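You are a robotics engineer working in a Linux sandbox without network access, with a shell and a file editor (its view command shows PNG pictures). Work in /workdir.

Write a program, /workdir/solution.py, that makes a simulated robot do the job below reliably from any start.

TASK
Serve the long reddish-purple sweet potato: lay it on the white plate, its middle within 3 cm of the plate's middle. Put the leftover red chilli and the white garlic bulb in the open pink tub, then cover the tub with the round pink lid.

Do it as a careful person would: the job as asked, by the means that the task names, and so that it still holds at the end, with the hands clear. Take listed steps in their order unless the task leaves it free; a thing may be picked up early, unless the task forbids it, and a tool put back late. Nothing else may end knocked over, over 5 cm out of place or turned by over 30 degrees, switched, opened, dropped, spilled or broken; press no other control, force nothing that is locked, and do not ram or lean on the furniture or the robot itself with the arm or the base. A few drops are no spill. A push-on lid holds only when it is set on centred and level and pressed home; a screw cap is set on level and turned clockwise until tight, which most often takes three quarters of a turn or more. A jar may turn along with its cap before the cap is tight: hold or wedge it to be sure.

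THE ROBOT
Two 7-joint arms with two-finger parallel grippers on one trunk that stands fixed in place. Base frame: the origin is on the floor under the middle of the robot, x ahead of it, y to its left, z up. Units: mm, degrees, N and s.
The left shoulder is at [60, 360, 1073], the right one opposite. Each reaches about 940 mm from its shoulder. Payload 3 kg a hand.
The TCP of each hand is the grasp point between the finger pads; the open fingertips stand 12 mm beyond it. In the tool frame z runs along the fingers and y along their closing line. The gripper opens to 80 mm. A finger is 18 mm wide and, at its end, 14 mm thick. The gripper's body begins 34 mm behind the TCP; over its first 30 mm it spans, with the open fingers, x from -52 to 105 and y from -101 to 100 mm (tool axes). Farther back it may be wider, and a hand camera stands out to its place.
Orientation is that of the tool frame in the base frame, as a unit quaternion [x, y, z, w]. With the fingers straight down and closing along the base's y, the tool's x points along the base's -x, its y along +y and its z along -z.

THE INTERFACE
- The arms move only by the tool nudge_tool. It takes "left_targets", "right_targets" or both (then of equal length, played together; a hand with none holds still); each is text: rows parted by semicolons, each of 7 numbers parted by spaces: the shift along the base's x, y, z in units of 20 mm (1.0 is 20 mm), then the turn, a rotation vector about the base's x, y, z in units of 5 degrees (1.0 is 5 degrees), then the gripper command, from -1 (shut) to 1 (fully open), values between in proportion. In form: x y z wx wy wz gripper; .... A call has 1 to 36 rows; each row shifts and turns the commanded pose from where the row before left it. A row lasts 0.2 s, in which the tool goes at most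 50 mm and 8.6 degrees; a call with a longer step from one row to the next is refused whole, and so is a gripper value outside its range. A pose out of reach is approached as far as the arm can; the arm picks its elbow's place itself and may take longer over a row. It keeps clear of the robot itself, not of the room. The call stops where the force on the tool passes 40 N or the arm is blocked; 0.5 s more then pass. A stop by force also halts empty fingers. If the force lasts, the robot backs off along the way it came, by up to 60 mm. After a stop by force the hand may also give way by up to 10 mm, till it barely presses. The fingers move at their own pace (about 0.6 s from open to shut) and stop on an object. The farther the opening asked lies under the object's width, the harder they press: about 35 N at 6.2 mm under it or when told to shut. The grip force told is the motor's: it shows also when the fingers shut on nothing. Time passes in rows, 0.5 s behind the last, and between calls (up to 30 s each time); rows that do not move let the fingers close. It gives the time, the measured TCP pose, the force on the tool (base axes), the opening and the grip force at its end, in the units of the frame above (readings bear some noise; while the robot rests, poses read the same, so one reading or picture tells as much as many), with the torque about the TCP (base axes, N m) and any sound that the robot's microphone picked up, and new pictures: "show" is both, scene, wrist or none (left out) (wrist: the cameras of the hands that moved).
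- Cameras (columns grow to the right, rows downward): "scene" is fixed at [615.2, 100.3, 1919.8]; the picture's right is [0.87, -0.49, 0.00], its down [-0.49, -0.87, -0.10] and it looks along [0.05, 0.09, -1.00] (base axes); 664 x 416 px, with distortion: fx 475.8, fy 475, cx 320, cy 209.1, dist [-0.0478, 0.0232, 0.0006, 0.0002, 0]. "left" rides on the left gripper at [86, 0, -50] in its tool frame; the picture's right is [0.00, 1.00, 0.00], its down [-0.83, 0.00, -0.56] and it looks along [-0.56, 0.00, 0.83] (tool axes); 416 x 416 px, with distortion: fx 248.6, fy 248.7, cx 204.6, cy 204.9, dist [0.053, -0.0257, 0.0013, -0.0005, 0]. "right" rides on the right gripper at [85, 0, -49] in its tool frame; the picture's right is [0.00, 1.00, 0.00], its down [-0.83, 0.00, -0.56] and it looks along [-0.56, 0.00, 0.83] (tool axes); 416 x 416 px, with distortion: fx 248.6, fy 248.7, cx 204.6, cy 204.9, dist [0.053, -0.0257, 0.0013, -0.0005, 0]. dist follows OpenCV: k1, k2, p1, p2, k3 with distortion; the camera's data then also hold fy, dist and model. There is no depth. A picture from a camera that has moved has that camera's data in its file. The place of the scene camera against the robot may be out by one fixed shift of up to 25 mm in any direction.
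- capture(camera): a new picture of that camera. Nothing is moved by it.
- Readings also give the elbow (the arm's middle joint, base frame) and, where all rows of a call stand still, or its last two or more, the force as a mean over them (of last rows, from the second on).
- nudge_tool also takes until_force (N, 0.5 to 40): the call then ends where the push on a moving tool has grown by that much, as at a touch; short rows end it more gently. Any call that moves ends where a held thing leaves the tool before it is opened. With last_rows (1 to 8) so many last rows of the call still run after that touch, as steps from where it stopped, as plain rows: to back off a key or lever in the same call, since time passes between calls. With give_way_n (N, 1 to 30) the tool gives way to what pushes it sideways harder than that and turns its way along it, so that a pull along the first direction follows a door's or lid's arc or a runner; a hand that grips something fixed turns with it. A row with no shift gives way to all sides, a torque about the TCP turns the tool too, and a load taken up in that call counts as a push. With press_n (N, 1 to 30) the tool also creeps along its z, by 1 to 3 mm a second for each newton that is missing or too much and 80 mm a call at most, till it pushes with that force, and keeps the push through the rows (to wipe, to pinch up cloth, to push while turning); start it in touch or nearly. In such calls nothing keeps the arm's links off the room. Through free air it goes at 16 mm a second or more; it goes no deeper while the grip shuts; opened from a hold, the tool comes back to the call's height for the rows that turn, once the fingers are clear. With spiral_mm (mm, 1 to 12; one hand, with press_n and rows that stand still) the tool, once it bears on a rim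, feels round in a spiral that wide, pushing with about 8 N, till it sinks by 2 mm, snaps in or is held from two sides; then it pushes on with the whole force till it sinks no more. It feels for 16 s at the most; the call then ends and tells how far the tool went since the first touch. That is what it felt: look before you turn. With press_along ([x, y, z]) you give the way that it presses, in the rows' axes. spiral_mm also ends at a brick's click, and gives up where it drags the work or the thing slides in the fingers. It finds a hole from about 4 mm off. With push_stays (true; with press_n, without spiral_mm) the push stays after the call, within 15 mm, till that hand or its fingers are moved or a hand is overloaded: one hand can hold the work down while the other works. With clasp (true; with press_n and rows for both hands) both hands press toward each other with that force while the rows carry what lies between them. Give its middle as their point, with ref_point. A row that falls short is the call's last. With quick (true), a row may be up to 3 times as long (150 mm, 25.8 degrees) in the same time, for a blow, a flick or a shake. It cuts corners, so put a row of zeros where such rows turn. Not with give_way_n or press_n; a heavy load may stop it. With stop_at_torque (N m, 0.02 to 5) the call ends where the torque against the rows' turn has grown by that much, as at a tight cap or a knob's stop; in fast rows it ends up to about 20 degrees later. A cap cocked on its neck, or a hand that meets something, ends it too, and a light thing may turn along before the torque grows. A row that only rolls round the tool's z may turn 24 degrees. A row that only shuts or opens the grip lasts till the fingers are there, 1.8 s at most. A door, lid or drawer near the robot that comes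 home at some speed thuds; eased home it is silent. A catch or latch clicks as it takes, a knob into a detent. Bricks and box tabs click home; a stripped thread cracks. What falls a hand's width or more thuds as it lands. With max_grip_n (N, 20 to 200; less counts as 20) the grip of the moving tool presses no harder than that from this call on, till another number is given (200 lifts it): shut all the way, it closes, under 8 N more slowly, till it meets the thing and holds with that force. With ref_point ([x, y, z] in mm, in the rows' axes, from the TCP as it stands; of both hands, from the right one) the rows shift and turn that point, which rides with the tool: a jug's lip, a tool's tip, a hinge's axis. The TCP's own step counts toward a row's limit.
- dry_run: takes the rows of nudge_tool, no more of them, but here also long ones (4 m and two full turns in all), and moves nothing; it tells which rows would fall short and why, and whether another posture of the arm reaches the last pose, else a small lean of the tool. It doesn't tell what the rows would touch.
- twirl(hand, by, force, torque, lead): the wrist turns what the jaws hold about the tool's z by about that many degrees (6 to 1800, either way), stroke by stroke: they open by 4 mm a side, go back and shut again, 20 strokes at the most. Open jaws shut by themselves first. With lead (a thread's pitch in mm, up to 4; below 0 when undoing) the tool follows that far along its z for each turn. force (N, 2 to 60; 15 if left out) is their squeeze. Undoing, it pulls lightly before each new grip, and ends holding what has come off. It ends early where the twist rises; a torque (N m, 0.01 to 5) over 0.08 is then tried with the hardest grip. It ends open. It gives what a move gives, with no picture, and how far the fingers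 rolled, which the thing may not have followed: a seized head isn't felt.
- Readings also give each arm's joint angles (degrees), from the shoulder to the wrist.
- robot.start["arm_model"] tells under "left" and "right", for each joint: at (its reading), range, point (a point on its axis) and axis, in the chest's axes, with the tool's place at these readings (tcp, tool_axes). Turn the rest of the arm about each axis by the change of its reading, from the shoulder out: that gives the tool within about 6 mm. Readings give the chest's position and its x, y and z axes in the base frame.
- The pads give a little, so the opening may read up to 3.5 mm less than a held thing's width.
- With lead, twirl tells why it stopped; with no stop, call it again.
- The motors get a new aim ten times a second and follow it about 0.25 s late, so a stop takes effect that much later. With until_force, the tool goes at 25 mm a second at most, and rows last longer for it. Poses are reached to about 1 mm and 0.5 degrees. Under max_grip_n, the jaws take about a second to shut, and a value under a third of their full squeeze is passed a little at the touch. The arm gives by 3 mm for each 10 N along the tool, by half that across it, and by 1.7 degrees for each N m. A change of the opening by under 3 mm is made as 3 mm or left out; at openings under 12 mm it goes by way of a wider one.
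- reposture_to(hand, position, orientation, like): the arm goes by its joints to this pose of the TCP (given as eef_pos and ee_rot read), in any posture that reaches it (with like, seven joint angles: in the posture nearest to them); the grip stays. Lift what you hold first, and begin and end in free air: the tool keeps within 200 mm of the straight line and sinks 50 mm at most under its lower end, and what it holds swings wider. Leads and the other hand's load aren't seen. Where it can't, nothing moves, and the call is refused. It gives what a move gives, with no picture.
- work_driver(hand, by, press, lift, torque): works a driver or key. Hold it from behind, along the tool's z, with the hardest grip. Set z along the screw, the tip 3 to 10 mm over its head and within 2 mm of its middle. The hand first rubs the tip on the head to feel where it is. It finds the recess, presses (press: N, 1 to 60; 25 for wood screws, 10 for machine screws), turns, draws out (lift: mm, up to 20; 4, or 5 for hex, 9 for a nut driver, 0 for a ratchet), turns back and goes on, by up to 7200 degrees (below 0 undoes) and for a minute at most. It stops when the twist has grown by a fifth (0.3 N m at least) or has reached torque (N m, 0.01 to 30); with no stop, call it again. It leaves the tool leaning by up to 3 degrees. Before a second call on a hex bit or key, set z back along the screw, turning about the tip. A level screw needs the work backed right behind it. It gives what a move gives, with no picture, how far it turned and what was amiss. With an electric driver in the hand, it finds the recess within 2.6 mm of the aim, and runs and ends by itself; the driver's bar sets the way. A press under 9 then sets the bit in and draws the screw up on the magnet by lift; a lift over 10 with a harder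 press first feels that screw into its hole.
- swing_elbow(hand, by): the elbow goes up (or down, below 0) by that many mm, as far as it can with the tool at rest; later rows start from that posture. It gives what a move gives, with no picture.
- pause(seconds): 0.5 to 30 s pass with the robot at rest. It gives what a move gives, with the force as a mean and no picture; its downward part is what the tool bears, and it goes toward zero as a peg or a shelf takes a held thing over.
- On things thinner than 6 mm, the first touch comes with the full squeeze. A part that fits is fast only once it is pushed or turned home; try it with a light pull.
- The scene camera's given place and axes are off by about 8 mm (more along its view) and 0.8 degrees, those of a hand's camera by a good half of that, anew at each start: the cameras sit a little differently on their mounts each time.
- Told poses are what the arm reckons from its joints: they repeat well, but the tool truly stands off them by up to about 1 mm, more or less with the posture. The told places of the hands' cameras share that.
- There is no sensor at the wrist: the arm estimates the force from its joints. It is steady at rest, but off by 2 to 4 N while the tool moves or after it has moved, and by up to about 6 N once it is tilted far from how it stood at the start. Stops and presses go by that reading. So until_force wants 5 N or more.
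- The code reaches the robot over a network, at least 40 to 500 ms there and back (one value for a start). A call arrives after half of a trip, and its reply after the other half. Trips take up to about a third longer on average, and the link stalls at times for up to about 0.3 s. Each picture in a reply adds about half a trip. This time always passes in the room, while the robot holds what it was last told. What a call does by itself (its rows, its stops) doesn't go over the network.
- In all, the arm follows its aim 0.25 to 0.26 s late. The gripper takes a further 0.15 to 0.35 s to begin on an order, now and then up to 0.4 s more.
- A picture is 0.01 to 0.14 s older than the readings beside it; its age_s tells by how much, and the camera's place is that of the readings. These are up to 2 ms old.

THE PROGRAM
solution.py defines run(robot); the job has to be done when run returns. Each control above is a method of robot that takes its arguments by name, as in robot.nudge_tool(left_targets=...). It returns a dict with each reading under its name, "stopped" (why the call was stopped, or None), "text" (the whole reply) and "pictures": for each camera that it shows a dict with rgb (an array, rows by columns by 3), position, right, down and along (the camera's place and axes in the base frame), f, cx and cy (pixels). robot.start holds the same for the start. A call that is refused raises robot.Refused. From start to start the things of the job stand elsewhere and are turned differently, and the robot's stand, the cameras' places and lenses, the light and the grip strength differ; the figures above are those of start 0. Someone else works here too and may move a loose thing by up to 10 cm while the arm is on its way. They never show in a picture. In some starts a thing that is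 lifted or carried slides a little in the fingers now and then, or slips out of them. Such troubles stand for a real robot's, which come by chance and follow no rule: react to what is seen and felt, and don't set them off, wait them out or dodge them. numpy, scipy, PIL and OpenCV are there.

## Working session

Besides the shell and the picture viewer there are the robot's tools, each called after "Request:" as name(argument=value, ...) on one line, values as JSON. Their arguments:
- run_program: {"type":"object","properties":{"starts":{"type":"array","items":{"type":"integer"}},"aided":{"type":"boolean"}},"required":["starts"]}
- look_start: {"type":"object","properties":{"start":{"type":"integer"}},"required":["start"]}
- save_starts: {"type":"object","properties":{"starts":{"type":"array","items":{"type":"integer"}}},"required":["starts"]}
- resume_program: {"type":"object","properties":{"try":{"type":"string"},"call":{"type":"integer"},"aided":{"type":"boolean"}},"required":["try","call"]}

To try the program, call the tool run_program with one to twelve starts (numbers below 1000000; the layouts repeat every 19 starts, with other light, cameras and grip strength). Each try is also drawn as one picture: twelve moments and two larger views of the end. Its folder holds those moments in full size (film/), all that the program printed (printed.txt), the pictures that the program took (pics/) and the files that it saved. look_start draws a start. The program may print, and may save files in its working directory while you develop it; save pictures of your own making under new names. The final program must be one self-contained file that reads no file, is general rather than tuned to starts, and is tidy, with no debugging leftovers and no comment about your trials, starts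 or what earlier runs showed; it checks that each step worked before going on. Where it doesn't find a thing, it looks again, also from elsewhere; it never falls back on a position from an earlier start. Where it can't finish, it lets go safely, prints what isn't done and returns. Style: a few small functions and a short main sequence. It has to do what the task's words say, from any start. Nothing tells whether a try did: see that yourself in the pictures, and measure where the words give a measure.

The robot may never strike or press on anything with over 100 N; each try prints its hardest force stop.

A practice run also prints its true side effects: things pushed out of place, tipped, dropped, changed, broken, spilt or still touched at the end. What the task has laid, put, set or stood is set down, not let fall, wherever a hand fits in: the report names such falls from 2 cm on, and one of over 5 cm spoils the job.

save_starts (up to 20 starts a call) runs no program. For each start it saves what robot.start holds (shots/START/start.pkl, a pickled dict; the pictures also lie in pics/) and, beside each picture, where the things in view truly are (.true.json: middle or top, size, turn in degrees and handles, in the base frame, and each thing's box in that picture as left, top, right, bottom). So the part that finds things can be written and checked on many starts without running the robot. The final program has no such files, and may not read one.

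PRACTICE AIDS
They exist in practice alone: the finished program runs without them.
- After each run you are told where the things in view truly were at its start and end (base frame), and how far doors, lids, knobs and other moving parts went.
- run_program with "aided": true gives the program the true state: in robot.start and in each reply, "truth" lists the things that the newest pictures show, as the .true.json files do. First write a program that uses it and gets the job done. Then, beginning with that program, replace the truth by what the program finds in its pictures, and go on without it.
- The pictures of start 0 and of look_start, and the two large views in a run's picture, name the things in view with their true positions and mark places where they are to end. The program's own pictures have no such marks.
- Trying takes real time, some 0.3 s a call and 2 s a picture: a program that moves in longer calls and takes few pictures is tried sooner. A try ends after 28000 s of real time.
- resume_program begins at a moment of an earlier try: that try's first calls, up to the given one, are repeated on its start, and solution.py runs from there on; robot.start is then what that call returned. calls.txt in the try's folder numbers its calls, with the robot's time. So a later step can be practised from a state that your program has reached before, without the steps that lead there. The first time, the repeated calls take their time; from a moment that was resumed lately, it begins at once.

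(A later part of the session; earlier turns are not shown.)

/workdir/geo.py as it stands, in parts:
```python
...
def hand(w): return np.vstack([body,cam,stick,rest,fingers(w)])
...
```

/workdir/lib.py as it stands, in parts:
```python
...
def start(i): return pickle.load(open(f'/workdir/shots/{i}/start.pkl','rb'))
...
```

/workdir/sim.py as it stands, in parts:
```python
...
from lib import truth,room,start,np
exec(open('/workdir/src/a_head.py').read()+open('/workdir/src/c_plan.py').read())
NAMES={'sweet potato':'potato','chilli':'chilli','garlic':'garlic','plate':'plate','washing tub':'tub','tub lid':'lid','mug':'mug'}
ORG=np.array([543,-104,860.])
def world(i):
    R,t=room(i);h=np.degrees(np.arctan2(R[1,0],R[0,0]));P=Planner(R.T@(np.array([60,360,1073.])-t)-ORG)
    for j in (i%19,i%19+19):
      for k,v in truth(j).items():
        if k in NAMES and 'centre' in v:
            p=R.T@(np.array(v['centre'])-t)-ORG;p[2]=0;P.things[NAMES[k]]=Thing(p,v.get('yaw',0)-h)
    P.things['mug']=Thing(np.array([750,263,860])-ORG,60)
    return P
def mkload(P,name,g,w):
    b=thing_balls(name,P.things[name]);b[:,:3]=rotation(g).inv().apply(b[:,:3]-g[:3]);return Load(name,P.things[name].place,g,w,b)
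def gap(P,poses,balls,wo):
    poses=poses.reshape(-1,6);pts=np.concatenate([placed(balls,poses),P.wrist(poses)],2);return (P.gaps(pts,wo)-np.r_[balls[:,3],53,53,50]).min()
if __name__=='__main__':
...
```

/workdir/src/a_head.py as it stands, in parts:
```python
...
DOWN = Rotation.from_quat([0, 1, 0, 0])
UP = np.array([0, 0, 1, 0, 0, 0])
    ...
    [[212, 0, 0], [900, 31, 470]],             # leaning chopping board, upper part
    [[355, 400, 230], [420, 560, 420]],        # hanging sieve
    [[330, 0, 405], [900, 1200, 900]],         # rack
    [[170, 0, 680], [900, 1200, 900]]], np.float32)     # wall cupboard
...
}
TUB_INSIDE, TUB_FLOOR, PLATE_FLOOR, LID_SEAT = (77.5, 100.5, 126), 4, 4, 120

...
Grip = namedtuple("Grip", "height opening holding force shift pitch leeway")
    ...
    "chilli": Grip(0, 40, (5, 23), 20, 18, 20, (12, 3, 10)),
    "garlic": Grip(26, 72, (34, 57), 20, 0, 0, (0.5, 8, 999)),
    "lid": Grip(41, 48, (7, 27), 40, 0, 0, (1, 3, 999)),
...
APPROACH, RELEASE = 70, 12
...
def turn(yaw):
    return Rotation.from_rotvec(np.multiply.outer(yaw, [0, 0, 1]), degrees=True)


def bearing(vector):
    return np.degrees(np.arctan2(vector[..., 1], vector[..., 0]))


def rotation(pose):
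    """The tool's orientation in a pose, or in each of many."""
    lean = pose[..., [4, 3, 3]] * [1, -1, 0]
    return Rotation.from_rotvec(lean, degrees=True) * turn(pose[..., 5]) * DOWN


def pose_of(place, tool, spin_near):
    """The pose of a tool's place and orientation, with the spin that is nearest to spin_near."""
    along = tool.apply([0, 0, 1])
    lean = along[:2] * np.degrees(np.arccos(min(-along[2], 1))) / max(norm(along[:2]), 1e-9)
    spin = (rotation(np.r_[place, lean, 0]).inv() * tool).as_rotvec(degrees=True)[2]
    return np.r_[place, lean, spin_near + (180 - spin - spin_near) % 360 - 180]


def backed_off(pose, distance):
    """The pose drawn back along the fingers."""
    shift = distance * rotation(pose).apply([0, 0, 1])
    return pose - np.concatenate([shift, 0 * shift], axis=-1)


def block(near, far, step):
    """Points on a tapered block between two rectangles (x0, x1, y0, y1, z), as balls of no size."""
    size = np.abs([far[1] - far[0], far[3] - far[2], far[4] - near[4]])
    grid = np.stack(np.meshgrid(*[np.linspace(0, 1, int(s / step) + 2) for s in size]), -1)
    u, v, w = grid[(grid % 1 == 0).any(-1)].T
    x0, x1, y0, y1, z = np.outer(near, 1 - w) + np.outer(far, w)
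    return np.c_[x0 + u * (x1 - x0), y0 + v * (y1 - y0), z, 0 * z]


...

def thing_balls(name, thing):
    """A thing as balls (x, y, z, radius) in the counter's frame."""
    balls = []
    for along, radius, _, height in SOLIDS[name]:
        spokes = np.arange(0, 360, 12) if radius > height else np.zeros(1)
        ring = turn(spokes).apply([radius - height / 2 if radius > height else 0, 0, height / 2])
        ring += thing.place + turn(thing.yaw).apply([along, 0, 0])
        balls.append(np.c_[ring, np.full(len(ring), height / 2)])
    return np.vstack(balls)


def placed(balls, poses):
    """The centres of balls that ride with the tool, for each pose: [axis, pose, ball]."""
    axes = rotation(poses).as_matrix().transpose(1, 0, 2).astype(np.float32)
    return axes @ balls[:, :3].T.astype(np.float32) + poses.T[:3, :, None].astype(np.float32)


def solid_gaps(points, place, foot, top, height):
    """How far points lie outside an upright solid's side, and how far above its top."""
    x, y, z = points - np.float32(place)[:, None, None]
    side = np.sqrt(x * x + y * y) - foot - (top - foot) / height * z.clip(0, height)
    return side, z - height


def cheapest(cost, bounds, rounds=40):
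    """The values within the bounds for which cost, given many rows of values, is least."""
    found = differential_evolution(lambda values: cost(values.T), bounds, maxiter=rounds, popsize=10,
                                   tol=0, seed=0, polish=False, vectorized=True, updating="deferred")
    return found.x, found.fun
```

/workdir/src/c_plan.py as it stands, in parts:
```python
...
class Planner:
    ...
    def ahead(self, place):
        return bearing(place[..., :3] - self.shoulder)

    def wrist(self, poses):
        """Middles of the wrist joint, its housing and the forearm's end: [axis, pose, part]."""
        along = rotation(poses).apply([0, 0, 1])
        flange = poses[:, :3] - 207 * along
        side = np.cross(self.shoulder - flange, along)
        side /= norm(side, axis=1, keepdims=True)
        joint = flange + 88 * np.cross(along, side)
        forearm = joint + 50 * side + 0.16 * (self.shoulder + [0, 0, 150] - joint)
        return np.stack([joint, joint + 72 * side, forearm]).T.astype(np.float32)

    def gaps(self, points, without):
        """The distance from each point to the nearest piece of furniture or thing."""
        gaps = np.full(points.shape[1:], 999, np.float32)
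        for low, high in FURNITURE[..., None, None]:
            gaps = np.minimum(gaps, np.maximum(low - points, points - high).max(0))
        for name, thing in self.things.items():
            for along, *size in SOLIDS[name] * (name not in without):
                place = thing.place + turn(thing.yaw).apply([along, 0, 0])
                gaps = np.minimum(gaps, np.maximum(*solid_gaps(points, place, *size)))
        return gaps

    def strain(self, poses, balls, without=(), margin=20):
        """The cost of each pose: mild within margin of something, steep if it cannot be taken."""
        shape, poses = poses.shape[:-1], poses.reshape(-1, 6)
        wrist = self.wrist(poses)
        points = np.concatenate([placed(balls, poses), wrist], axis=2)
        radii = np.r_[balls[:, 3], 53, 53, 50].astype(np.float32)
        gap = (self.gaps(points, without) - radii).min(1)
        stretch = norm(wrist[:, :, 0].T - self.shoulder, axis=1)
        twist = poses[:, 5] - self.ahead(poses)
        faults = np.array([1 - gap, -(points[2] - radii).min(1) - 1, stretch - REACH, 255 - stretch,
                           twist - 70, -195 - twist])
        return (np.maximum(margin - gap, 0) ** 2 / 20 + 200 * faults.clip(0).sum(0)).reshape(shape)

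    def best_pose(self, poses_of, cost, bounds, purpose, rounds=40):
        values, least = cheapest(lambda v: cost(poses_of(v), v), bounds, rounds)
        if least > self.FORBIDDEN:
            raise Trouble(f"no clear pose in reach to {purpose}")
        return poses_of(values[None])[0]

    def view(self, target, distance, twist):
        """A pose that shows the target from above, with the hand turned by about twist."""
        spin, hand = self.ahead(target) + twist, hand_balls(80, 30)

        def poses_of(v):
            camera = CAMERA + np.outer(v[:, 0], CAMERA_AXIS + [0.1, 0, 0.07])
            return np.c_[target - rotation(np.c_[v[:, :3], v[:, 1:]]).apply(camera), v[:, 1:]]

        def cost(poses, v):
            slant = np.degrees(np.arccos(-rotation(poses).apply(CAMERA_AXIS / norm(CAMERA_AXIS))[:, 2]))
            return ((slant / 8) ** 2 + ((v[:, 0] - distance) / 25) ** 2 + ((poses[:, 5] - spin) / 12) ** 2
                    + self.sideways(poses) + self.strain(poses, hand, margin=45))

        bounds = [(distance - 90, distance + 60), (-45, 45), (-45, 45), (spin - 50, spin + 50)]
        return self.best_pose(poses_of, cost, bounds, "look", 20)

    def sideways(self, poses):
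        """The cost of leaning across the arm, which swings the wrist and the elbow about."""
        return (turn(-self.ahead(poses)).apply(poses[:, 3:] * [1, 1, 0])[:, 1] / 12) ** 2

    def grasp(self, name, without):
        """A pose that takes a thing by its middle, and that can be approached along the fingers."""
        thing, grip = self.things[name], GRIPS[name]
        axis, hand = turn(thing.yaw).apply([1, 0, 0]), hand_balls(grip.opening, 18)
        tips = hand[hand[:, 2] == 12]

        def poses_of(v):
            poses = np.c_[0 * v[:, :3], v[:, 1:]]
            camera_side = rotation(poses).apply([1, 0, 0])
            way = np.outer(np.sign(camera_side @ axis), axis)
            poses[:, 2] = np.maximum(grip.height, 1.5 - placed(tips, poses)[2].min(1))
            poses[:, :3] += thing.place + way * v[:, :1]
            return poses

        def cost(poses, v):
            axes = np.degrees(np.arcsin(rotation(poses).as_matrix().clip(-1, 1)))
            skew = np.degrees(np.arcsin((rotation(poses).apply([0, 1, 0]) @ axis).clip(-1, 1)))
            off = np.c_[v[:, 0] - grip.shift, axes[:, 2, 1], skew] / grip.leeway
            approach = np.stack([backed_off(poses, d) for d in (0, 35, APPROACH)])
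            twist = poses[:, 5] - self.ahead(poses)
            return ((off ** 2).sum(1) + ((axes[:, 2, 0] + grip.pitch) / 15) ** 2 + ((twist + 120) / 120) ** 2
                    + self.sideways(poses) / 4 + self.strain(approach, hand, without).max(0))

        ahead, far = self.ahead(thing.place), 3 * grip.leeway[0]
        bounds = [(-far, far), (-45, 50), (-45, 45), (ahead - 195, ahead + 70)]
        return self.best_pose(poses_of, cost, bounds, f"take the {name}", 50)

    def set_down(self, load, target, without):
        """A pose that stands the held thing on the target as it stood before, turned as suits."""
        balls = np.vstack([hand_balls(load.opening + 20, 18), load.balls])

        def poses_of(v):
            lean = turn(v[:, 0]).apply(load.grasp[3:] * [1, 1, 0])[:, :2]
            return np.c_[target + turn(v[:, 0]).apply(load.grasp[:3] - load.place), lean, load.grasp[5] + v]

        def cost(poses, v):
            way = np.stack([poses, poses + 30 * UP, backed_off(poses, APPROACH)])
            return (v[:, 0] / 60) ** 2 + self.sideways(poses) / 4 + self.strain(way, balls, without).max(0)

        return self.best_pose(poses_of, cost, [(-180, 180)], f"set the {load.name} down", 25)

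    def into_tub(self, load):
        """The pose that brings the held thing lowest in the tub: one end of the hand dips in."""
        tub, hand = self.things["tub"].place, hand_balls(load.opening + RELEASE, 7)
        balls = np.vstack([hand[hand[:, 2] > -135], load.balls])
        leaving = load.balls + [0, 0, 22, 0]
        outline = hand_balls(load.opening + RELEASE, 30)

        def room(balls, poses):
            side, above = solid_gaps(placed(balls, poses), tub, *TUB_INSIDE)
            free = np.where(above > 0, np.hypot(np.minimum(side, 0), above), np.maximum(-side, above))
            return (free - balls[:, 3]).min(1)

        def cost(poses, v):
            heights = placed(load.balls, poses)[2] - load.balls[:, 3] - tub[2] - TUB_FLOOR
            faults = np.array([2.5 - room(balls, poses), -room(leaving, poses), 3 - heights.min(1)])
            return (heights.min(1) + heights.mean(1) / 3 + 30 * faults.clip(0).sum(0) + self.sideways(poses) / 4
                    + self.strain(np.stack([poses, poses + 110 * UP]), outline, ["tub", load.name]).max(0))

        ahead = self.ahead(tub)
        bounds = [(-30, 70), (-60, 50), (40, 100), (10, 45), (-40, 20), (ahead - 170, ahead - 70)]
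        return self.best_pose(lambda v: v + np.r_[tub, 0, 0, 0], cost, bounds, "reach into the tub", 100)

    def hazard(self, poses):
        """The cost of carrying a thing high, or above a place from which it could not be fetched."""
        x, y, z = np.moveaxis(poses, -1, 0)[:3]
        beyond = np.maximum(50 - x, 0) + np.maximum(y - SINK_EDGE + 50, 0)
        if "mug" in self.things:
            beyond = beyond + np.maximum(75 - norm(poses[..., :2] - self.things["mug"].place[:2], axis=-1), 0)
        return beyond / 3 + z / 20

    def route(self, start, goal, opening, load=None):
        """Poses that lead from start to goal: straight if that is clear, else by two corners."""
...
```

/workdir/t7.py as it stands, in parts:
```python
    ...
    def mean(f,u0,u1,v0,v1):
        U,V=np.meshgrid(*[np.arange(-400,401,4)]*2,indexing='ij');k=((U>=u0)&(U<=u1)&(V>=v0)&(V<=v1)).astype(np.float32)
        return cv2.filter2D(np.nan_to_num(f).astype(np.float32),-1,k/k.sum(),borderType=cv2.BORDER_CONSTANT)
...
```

View /workdir/v/m.png

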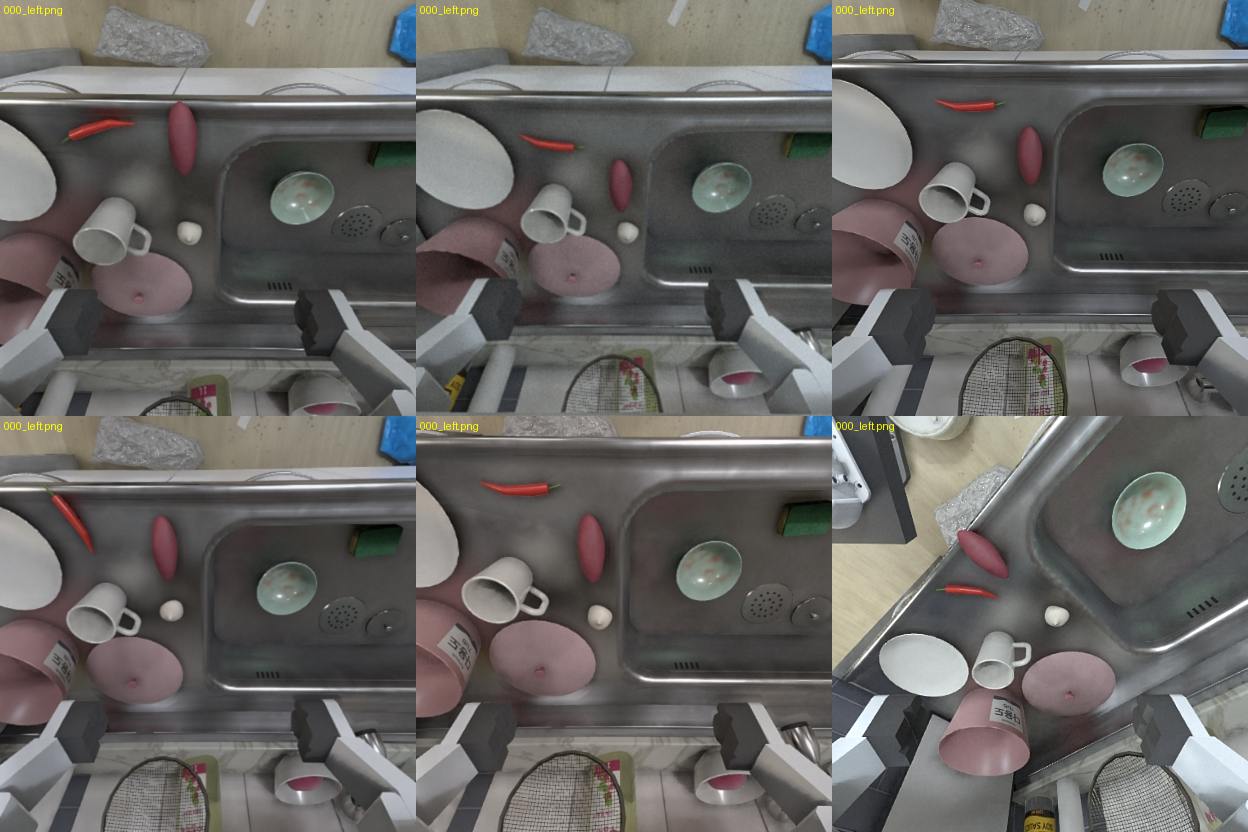

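```bash
cd /workdir; python3 - <<'E'
s=open('src/a_head.py').read()
s=s.replace("""    [[355, 400, 230], [420, 560, 420]],        # hanging sieve
""","""    [[358, 430, 232], [420, 530, 420]],        # hanging sieve, lower part
    [[358, 402, 265], [420, 558, 420]],        # hanging sieve, widest part
""")
a=s.index("def block(");b=s.index("def thing_balls")
s=s[:a]+'''def block(sections, step):
    """Points on a block through rectangular sections (x0, x1, y0, y1, z), as balls of no size."""
    points = []
    for near, far in zip(sections, sections[1:]):
        size = np.abs([far[1] - far[0], far[3] - far[2], far[4] - near[4]])
        grid = np.stack(np.meshgrid(*[np.linspace(0, 1, int(s / step) + 2) for s in size]), -1)
        u, v, w = grid[(grid[..., :2] % 1 == 0).any(-1)].T
        x0, x1, y0, y1, z = np.outer(near, 1 - w) + np.outer(far, w)
        points.append(np.c_[x0 + u * (x1 - x0), y0 + v * (y1 - y0), z, 0 * z])
    return np.unique(np.vstack(points), axis=0)


def hand_balls(opening, step):
    """The hand as balls (x, y, z, radius) in the tool frame."""
    finger = block([(-9, 9, 0, 14, 12), (-10, 10, 0, 26, -34)], step) + [0, opening / 2, 0, 0]
    body = block([(-16, 16, -93, 93, -34), (-16, 16, -100, 100, -42), (-21, 21, -100, 100, -98)], step)
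    bracket = block([(-52, -29, -16, 16, -46), (-52, -29, -16, 16, -80)], step)
    camera = [[89, 0, -63, 23], [62, 0, -77, 8], [45, 0, -85, 8]]
    flange = [[0, -93, -106, 11], [0, 50, -135, 40]] + [[0, 0, z, 45] for z in (-125, -165, -205, -250)]
    return np.vstack([finger, finger * [1, -1, 1, 1], body, bracket, camera, flange])


'''+s[b:]
s=s.replace('''def cheapest(''','''def distance(excess):
    """The signed distance from a body, given how far a point lies beyond each of its faces."""
    excess = np.asarray(excess)
    return np.sqrt((excess.clip(0) ** 2).sum(0)) + np.minimum(excess.max(0), 0)


def cheapest(''')
s=s.replace("def backed_off(pose, distance):","def backed_off(pose, length):").replace("shift = distance * rot","shift = length * rot")
open('src/a_head.py','w').write(s)
s=open('src/c_plan.py').read()
s=s.replace("np.maximum(low - points, points - high).max(0))","distance(np.maximum(low - points, points - high)))")
s=s.replace("np.maximum(*solid_gaps(points, place, *size))","distance(solid_gaps(points, place, *size))")
s=s.replace("""            free = np.where(above > 0, np.hypot(np.minimum(side, 0), above), np.maximum(-side, above))
            return (free - balls[:, 3]).min(1)""","""            return (distance([-side, above]) - balls[:, 3]).min(1)""")
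s=s.replace("target, distance, twist","target, height, twist").replace("v[:, 0] - distance","v[:, 0] - height").replace("(distance - 90, distance + 60)","(height - 90, height + 60)")
open('src/c_plan.py','w').write(s)
E
cat > t8.py <<'E'
from sim import *
import scipy.optimize as so
for i in (0,5,4,6,8,12):
  P=world(i)
  for name,w in (('garlic',46),):
    g=P.grasp(name,[name]);L=mkload(P,name,g,w)
    for kw in (dict(),dict(popsize=20,recombination=.95),dict(popsize=20,recombination=.95,strategy='rand1bin',maxiter=300),dict(popsize=20,recombination=.95,strategy='currenttobest1bin')):
      out=[]
      for seed in range(3):
        def de(f,b,**k):
            k.update(kw);k['seed']=seed;return so.differential_evolution(f,b,**k)
        import sim;sim.differential_evolution=de
        t=time.time();d=P.into_tub(L);out.append('%.0f'%((placed(L.balls,d[None])[2]-L.balls[:,3]).min()-4))
      print(i,kw.values(),out,d-np.r_[P.things['tub'].place,0,0,P.ahead(d)],'%.1f'%(time.time()-t))
E
python3 t8.py
```

```text
0 dict_values([]) ['54', '52', '55'] [  14.7  -41.2   84.5   31.2  -24.5 -161.5] 0.6
0 dict_values([20, 0.95]) ['51', '51', '53'] [  23.6   41.9   82.    39.3   19.9 -173.1] 1.7
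0 dict_values([20, 0.95, 'rand1bin', 300]) ['51', '51', '51'] [   5.1  -46.6   80.5   25.6  -29.7 -167. ] 3.1
0 dict_values([20, 0.95, 'currenttobest1bin']) ['51', '51', '53'] [  22.2   42.2   81.9   38.7   19.6 -173. ] 1.0
5 dict_values([]) ['40', '40', '39'] [  32.6  -28.9   69.2   25.7  -11.9 -121.6] 0.5
5 dict_values([20, 0.95]) ['39', '39', '39'] [  36.7  -25.7   68.5   27.4   -9.9 -116.7] 1.1
5 dict_values([20, 0.95, 'rand1bin', 300]) ['39', '39', '39'] [  37.9  -24.1   68.5   27.9   -8.8 -114.5] 3.1
5 dict_values([20, 0.95, 'currenttobest1bin']) ['39', '39', '39'] [  34.9  -28.1   68.4   26.7  -11.7 -120.2] 1.0
4 dict_values([]) ['40', '40', '39'] [  38.6  -20.8   68.8   27.7   -6.1 -107.7] 0.5
4 dict_values([20, 0.95]) ['39', '39', '39'] [  35.   -27.8   68.5   26.8  -11.4 -118.2] 1.0
4 dict_values([20, 0.95, 'rand1bin', 300]) ['39', '39', '39'] [  37.1  -24.7   68.5   27.5   -9.1 -113.6] 3.1
4 dict_values([20, 0.95, 'currenttobest1bin']) ['39', '39', '39'] [  37.5  -24.7   68.5   27.8   -9.2 -113.9] 1.0
6 dict_values([]) ['39', '40', '39'] [ 44.2  -4.3  69.   28.2   4.6 -94.8] 0.6
6 dict_values([20, 0.95]) ['39', '39', '39'] [  31.9  -30.3   69.    25.1  -10.5 -115.6] 1.3
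6 dict_values([20, 0.95, 'rand1bin', 300]) ['39', '39', '39'] [  41.6  -16.6   68.5   29.    -3.3 -109.2] 3.6
6 dict_values([20, 0.95, 'currenttobest1bin']) ['39', '39', '39'] [  35.6  -27.3   68.5   27.1  -11.1 -124.4] 1.4
8 dict_values([]) ['40', '40', '39'] [  36.3  -24.4   68.9   26.8   -8.6 -118.3] 0.5
8 dict_values([20, 0.95]) ['39', '39', '39'] [  37.7  -22.6   69.    26.8   -4.8 -103.1] 1.0
8 dict_values([20, 0.95, 'rand1bin', 300]) ['39', '39', '39'] [  38.5  -22.6   68.6   28.    -7.5 -116.5] 3.9
8 dict_values([20, 0.95, 'currenttobest1bin']) ['39', '39', '39'] [  36.7  -25.9   68.5   27.5  -10.  -121.1] 1.2
12 dict_values([]) ['39', '40', '40'] [  41.7  -17.2   69.2   29.3   -3.7 -110.7] 0.5
12 dict_values([20, 0.95]) ['39', '39', '39'] [  36.1  -26.6   68.4   27.2  -10.6 -123.9] 1.1
12 dict_values([20, 0.95, 'rand1bin', 300]) ['39', '39', '39'] [  37.6  -23.9   68.6   27.7   -8.4 -119.5] 3.0
12 dict_values([20, 0.95, 'currenttobest1bin']) ['39', '39', '39'] [  42.6  -13.9   68.5   29.1   -1.4 -106.6] 1.0
```

```bash
cd /workdir; cat > t9.py <<'E'
from sim import *
def trial(P,L,margin=2.5,sx=1,sy=1,leave=22,rel=12,reach=714,side=1,twist=(-170,-70)):
    tub=P.things['tub'].place;hand=hand_balls(L.opening+rel,6)
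    balls=np.vstack([hand[hand[:,2]>-136],L.balls]);leaving=L.balls+[0,0,leave,0];outline=hand_balls(L.opening+rel,30)
    import sim;sim.REACH=reach
    def room(b,poses):
        p=(placed(b,poses)-np.float32(tub)[:,None,None])/np.float32([sx,sy,1])[:,None,None]
        s,a=solid_gaps(p,[0,0,0],*TUB_INSIDE);return distance([-s,a])-b[:,3]
    def cost(v):
        poses=v+np.r_[tub,0,0,0]
        h=placed(L.balls,poses)[2]-L.balls[:,3]-4
        f=np.array([margin-room(balls,poses).min(1),-room(leaving,poses).min(1)])
        return h.min(1)*1.33+30*f.clip(0).sum(0)+side*P.sideways(poses)/4+P.strain(np.stack([poses,poses+110*UP]),outline,['tub',L.name],margin=10).max(0)
    a=P.ahead(tub)
    r=differential_evolution(lambda v:cost(v.T),[(-30,70),(-60,60),(40,100),(10,50),(-40,30),(a+twist[0],a+twist[1])],maxiter=150,popsize=16,recombination=.95,tol=0,seed=0,polish=False,vectorized=True,updating='deferred')
    pose=r.x+np.r_[tub,0,0,0];g=room(balls,pose[None])[0]
    act=np.unique((balls[g<margin+.4]/12).round()*12,axis=0)[:,:3].astype(int).tolist()
    return '%.0f'%((placed(L.balls,pose[None])[2]-L.balls[:,3]).min()-4),r.x-[0,0,0,0,0,a],'leave %.0f'%room(leaving,pose[None]).min(),act
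for i in (0,4):
    P=world(i);g=P.grasp('garlic',['garlic']);L=mkload(P,'garlic',g,46)
    for kw in (dict(),dict(margin=1),dict(margin=0),dict(sy=1.054),dict(leave=0),dict(rel=6),dict(reach=718),dict(side=0),dict(twist=(-70,70)),dict(margin=1,sy=1.054,reach=717),dict(margin=1,sy=1.054,reach=717,leave=0)):
        print(i,kw,*trial(P,L,**kw))
E
python3 t9.py
```

```text
0 {} 51 [   3.4  -45.8   80.7   25.9  -26.5 -164.5] leave 7 [[-12, 48, 12], [-12, 60, -36], [-12, 72, -36], [0, -96, -108]]
0 {'margin': 1} 47 [  16.1  -46.4   75.9   30.5  -27.7 -160.4] leave 1 [[-12, 48, 12], [-12, 72, -36], [0, -96, -108]]
0 {'margin': 0} 43 [  12.4  -47.2   72.6   28.8  -28.  -159.1] leave 1 [[-12, 48, 12], [-12, 72, -36], [0, -96, -108]]
0 {'sy': 1.054} 40 [  13.3  -49.8   69.5   28.5  -30.9 -156.3] leave 0 [[-12, 48, 12], [-12, 72, -36], [0, -96, -108]]
0 {'leave': 0} 51 [   3.4  -45.8   80.7   25.9  -26.5 -164.5] leave 22 [[-12, 48, 12], [-12, 60, -36], [-12, 72, -36], [0, -96, -108]]
0 {'rel': 6} 49 [   5.7  -48.5   78.6   26.4  -28.5 -163.3] leave 3 [[-12, 36, 12], [-12, 60, -36], [-12, 72, -36], [0, -96, -108]]
0 {'reach': 718} 52 [  20.6   42.7   81.4   36.7   20.2 -170. ] leave 4 [[-24, 96, -96], [-12, -72, -36], [-12, -48, 12], [0, 48, -132]]
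0 {'side': 0} 51 [   3.1  -45.9   80.7   25.8  -26.6 -164.8] leave 7 [[-12, 48, 12], [-12, 60, -36], [-12, 72, -36], [0, -96, -108]]
0 {'twist': (-70, 70)} 67 [ 38.  -33.6  95.9  41.3 -24.4   8.8] leave 0 [[12, -84, -36], [24, 96, -96], [84, 0, -60]]
0 {'margin': 1, 'sy': 1.054, 'reach': 717} 34 [   9.2  -50.4   63.    25.4  -30.4 -153.4] leave 0 [[-12, 48, 12], [-12, 72, -36], [-12, 84, -36], [0, -96, -108]]
0 {'margin': 1, 'sy': 1.054, 'reach': 717, 'leave': 0} 33 [  22.1  -49.1   61.7   30.2  -32.5 -155.1] leave 12 [[-12, 48, 12], [-12, 84, -36], [0, -96, -108], [0, 48, 12]]
4 {} 38 [  31.1  -30.2   68.    23.7   -9.  -103.4] leave 9 [[-12, 48, 12], [-12, 72, -36], [0, -96, -108], [84, 0, -60]]
4 {'margin': 1} 35 [ 29.4 -33.7  64.3  21.5 -12.  -97.2] leave 7 [[-12, 48, 12], [-12, 72, -36], [0, -96, -108], [84, 0, -60]]
4 {'margin': 0} 33 [  38.3  -28.    62.8   30.3  -11.9 -117.3] leave 2 [[-12, 48, 12], [-12, 72, -36], [-12, 84, -36], [0, -96, -108], [0, 48, 12], [12, 48, 12], [84, 0, -60]]
4 {'sy': 1.054} 31 [   7.4  -47.5   61.    15.7  -26.1 -140.5] leave 5 [[-12, 48, 12], [-12, 84, -36], [0, -96, -108], [84, 0, -60]]
4 {'leave': 0} 38 [ 38.3 -20.3  68.   25.3  -2.  -87.1] leave 22 [[-12, 48, 12], [-12, 72, -36], [0, -96, -108], [84, 0, -60]]
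4 {'rel': 6} 38 [  33.9  -32.2   67.2   27.2  -11.8 -113.5] leave 4 [[-12, 36, 12], [-12, 72, -36], [0, -96, -108], [84, 0, -60]]
4 {'reach': 718} 38 [  31.1  -30.2   68.    23.7   -9.  -103.4] leave 9 [[-12, 48, 12], [-12, 72, -36], [0, -96, -108], [84, 0, -60]]
4 {'side': 0} 38 [ 33.6 -27.4  68.   24.4  -6.9 -98.5] leave 9 [[-12, 48, 12], [-12, 72, -36], [0, -96, -108], [84, 0, -60]]
4 {'twist': (-70, 70)} 38 [ 42.6  -8.1  68.   24.7   5.5 -70. ] leave 9 [[-12, 48, 12], [-12, 72, -36], [0, -96, -108], [84, 0, -60]]
4 {'margin': 1, 'sy': 1.054, 'reach': 717} 27 [   4.7  -50.1   56.4   14.5  -32.6 -153.9] leave 0 [[-12, 48, 12], [-12, 84, -36], [0, -96, -108], [84, 0, -60]]
4 {'margin': 1, 'sy': 1.054, 'reach': 717, 'leave': 0} 27 [   8.8  -50.2   56.    17.3  -32.9 -154.3] leave 14 [[-12, 48, 12], [-12, 84, -36], [0, -96, -108], [84, 0, -60]]
```

```bash
cd /workdir; python3 - <<'E'
s=open('src/c_plan.py').read()
a=s.index("    def wrist(");b=s.index("    def gaps(")
s=s[:a]+'''    def wrist(self, poses):
        """The wrist with the elbow up: its joint, housing and forearm, its twist and its bend."""
        axes = rotation(poses).as_matrix()
        along, flange = axes[:, :, 2], poses[:, :3] - 207 * axes[:, :, 2]
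        elbow = self.shoulder + [0, 0, 200]
        for _ in range(3):
            side = unit(np.cross(elbow - flange, along))
            joint = flange + 88 * np.cross(along, side)
            stretch = norm(self.shoulder - joint, axis=1, keepdims=True)
            back = (self.shoulder - joint) / stretch
            rise = np.arccos(((stretch ** 2 + 47600) / (786 * stretch)).clip(-1, 1)) + 0.21
            forearm = np.cos(rise) * back + np.sin(rise) * unit([0, 0, 1] - back * back[:, 2:])
            elbow = joint + 384 * forearm
        twist = np.degrees(np.arctan2((axes[:, :, 0] * side).sum(1), -(axes[:, :, 1] * side).sum(1)))
        twist += 360 * np.round((poses[:, 5] - self.ahead(poses) - twist) / 360)
        bend = np.degrees(np.arcsin((forearm * np.cross(along, side)).sum(1)))
        parts = np.stack([joint, joint + 72 * side, joint + 50 * side + 110 * forearm]).T
        return parts.astype(np.float32), twist, bend

'''+s[b:]
s=s.replace("        wrist = self.wrist(poses)\n","        wrist, twist, bend = self.wrist(poses)\n")
s=s.replace("""        twist = poses[:, 5] - self.ahead(poses)
        faults""","        faults").replace("twist - 70, -195 - twist])","twist - 105, -198 - twist, 10 - bend])")
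a=s.index("    def into_tub(");b=s.index("    def hazard(")
s=s[:a]+'''    def into_tub(self, load):
        """The pose that brings the held thing lowest in the tub: one end of the hand dips in."""
        tub, hand = self.things["tub"], hand_balls(load.opening + RELEASE, 7)
        balls = np.vstack([hand[hand[:, 2] > -140], load.balls, load.balls + [0, 0, 20, 0]])
        outline = hand_balls(load.opening + RELEASE, 30)
        to_round = np.float32(np.diag([1 / TUB_OVAL, 1, 1]) @ turn(-tub.yaw).as_matrix())

        def cost(poses, v):
            points = np.tensordot(to_round, placed(balls, v), 1)
            side, above = solid_gaps(points, [0, 0, 0], *TUB_INSIDE)
            room = (distance([-side, above]) - balls[:, 3]).min(1)
            heights = placed(load.balls, v)[2] - load.balls[:, 3] - TUB_FLOOR
            return (np.abs(heights.min(1) - 3) + heights.mean(1) / 3 + 20 * np.maximum(1 - room, 0)
                    + self.strain(np.stack([poses, poses + 110 * UP]), outline, ["tub", load.name], 15).max(0))

        ahead = self.ahead(tub.place)
        ways = [[(-30, 60), (-60, 60), (40, 100), (5, 50), (-40, 35), (ahead + twist, ahead + twist + 90)]
                for twist in (-220, -170, 30)]
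        return self.best_pose(lambda v: v + np.r_[tub.place, 0, 0, 0], cost, ways, "reach into the tub", 130)

'''+s[b:]
s=s.replace('''    def best_pose(self, poses_of, cost, bounds, purpose, rounds=40):
        values, least = cheapest(lambda v: cost(poses_of(v), v), bounds, rounds)
''','''    def best_pose(self, poses_of, cost, ranges, purpose, rounds):
        found = [cheapest(lambda v: cost(poses_of(v), v), bounds, rounds) for bounds in ranges]
        if DEBUG: print([(f[0].round(),round(f[1],1)) for f in found]) #DBG
        values, least = min(found, key=lambda candidate: candidate[1])
''')
s=s.replace('cost, bounds, "look"','cost, [bounds], "look"').replace('cost, bounds, f"take','cost, [bounds], f"take').replace("cost, [(-180, 180)], f","cost, [[(-180, 180)]], f")
open('src/c_plan.py','w').write(s)
s=open('src/a_head.py').read()
s=s.replace("def bearing(",'''def unit(vectors):
    return vectors / norm(vectors, axis=-1, keepdims=True)


def bearing(''')
s=s.replace("TUB_INSIDE, TUB_FLOOR, PLATE_FLOOR, LID_SEAT = (77.5, 100.5, 126), 4, 4, 120","TUB_INSIDE, TUB_OVAL = (77.5, 100.5, 126), 1.054\nTUB_FLOOR, PLATE_FLOOR, LID_SEAT = 4, 4, 120\nDEBUG = False #DBG")
s=s.replace("tol=0, seed=0, polish","tol=0, seed=0, recombination=0.9, polish")
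s=s.replace('"garlic": Grip(26,','"garlic": Grip(28,')
open('src/a_head.py','w').write(s)
s=open('sim.py').read().replace("P.wrist(poses)],2)","P.wrist(poses)[0]],2)");open('sim.py','w').write(s)
E
cat > t8.py <<'E'
from sim import *
import sim,kin
for i in (0,5,4,6,8,12):
  P=world(i);R,t=room(i);K=kin.Kin(start(i));st=start(i)
  here=pose_of(R.T@(np.array(st['left_eef_pos'])-t)-ORG,Rotation.from_matrix(R.T)*DOWN,0);q=np.radians(st['left_joint angles'])
  def follow(way):
    global here,q
    for w in way:
        for p in np.linspace(here,w,20): q=K.ik(q,R@(p[:3]+ORG)+t,R@rotation(p).as_matrix(),n=3)
        here=w
    parts,tw,be=P.wrist(here[None]);W=R.T@(K.fk(q)[2][5]-t)-ORG
    print('      q',np.degrees(q).round(),'model twist %.0f bend %.0f'%(tw[0],be[0]),'dW',W-parts[:,0,0],'stretch %.0f'%norm(W-P.shoulder))
  follow([P.view(np.array([200,330,0.]),420,-180)])
  for name,w in (('garlic',46),):
    g=P.grasp(name,[name]);L=mkload(P,name,g,w);follow([backed_off(g,70),g])
    sim.DEBUG=True;t0=time.time();d=P.into_tub(L);sim.DEBUG=False
    print(i,'fall %.0f'%((placed(L.balls,d[None])[2]-L.balls[:,3]).min()-4),'t %.1f'%(time.time()-t0))
    follow([*P.route(g+20*UP,d+110*UP,w,L),d])
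E
python3 t8.py
```

```text
      q [  21.  -10.   -9.  124.   -2.   31. -179.] model twist -181 bend 31 dW [0.7 3.2 0.1] stretch 476
      q [  10.   44.  -17.   82.   18.   58. -144.] model twist -137 bend 56 dW [  1.7 -10.7   0.7] stretch 638
[(array([   0.,  -51.,   65.,   23.,  -33., -182.]), np.float64(43.3)), (array([   0.,  -51.,   65.,   23.,  -33., -182.]), np.float64(43.3)), (array([ 48.,   3., 100.,  40., -26., 100.]), np.float64(100.0))]
0 fall 35 t 2.4
      q [  18.   68.    7.   45.   27.   37. -181.] model twist -183 bend 39 dW [ 0.5  3.5 -2.2] stretch 711
      q [  47.  -22.  -33.  132.  -21.   33. -166.] model twist -182 bend 31 dW [ 7.4 23.1  1.3] stretch 439
      q [  27.   48.  -39.   86.   34.   56. -173.] model twist -154 bend 50 dW [  5.9 -27.2  -0.1] stretch 625
[(array([   4.,  -49.,   55.,   14.,  -31., -173.]), np.float64(29.7)), (array([   5.,  -49.,   56.,   15.,  -30., -172.]), np.float64(29.9)), (array([ 42., -16.,  59.,  25., -19.,  64.]), np.float64(33.9))]
5 fall 24 t 2.1
      q [  32.   59.  -17.   58.   52.   47. -178.] model twist -173 bend 42 dW [ 0.  -7.   4.2] stretch 692
      q [  50.  -32.  -33.  139.  -31.   37. -158.] model twist -180 bend 33 dW [12.6 30.7  3.7] stretch 405
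      q [ 31.  42. -42.  97.  33.  55. -18.] model twist 2 bend 49 dW [  6.7 -28.5  -0.2] stretch 588
[(array([  11.,   47.,   56.,   17.,   26., -203.]), np.float64(29.5)), (array([   5.,  -49.,   55.,   14.,  -31., -172.]), np.float64(29.8)), (array([ 42., -16.,  59.,  25., -19.,  64.]), np.float64(33.8))]
4 fall 24 t 2.0
      q [  38.   51.  -19.   70.  -19.   57. -167.] model twist -160 bend 61 dW [-5.7 -6.8 -5.3] stretch 669
      q [  47.  -38.  -39.  141.  -40.   41. -152.] model twist -181 bend 33 dW [11.1 41.1  5.8] stretch 396
      q [ 32.  45. -53. 101.  52.  62. -97.] model twist -75 bend 48 dW [ 17.4 -27.4   4.9] stretch 574
[(array([   5.,  -49.,   55.,   14.,  -30., -171.]), np.float64(30.4)), (array([   5.,  -49.,   55.,   14.,  -30., -171.]), np.float64(30.4)), (array([ 42., -16.,  59.,  25., -19.,  64.]), np.float64(33.8))]
6 fall 25 t 1.9
      q [  35.   44.  -24.   87.   63.   44. -195.] model twist -188 bend 36 dW [ 3.1 -9.1  6.3] stretch 624
      q [   4.  -86.  -29.  160.  -51.   77. -140.] model twist -182 bend 53 dW [15.9 60.4 11.3] stretch 292
      q [  34.  -57.  -98.  131.  -70.   61. -126.] model twist -170 bend 30 dW [ 0.5 66.6  1.3] stretch 446
[(array([  11.,   47.,   56.,   17.,   26., -203.]), np.float64(29.5)), (array([ 43., -12.,  62.,  26.,   0., -96.]), np.float64(37.9)), (array([ 42., -17.,  59.,  24., -19.,  62.]), np.float64(34.1))]
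8 fall 24 t 2.0
      q [  84.  -39. -106.  126.  -80.   68. -134.] model twist -147 bend 40 dW [16.3  6.9  8.9] stretch 468
      q [ -37.  -60.   -8.  159.  -13.   47. -171.] model twist -180 bend 46 dW [ 0.6 14.3  0.7] stretch 295
      q [ -47.   11.  -18.  136.    6.   34. -146.] model twist -141 bend 34 dW [ 2.7 -6.1  0. ] stretch 420
[(array([  11.,   47.,   56.,   17.,   26., -203.]), np.float64(29.6)), (array([  41.,  -20.,   62.,   25.,   -4., -101.]), np.float64(37.4)), (array([ 43., -16.,  59.,  25., -18.,  65.]), np.float64(33.9))]
12 fall 24 t 2.0
      q [ -29.   19.   -1.  120.  -48.   41. -151.] model twist -151 bend 41 dW [-0.  -0.1 -0. ] stretch 498
```

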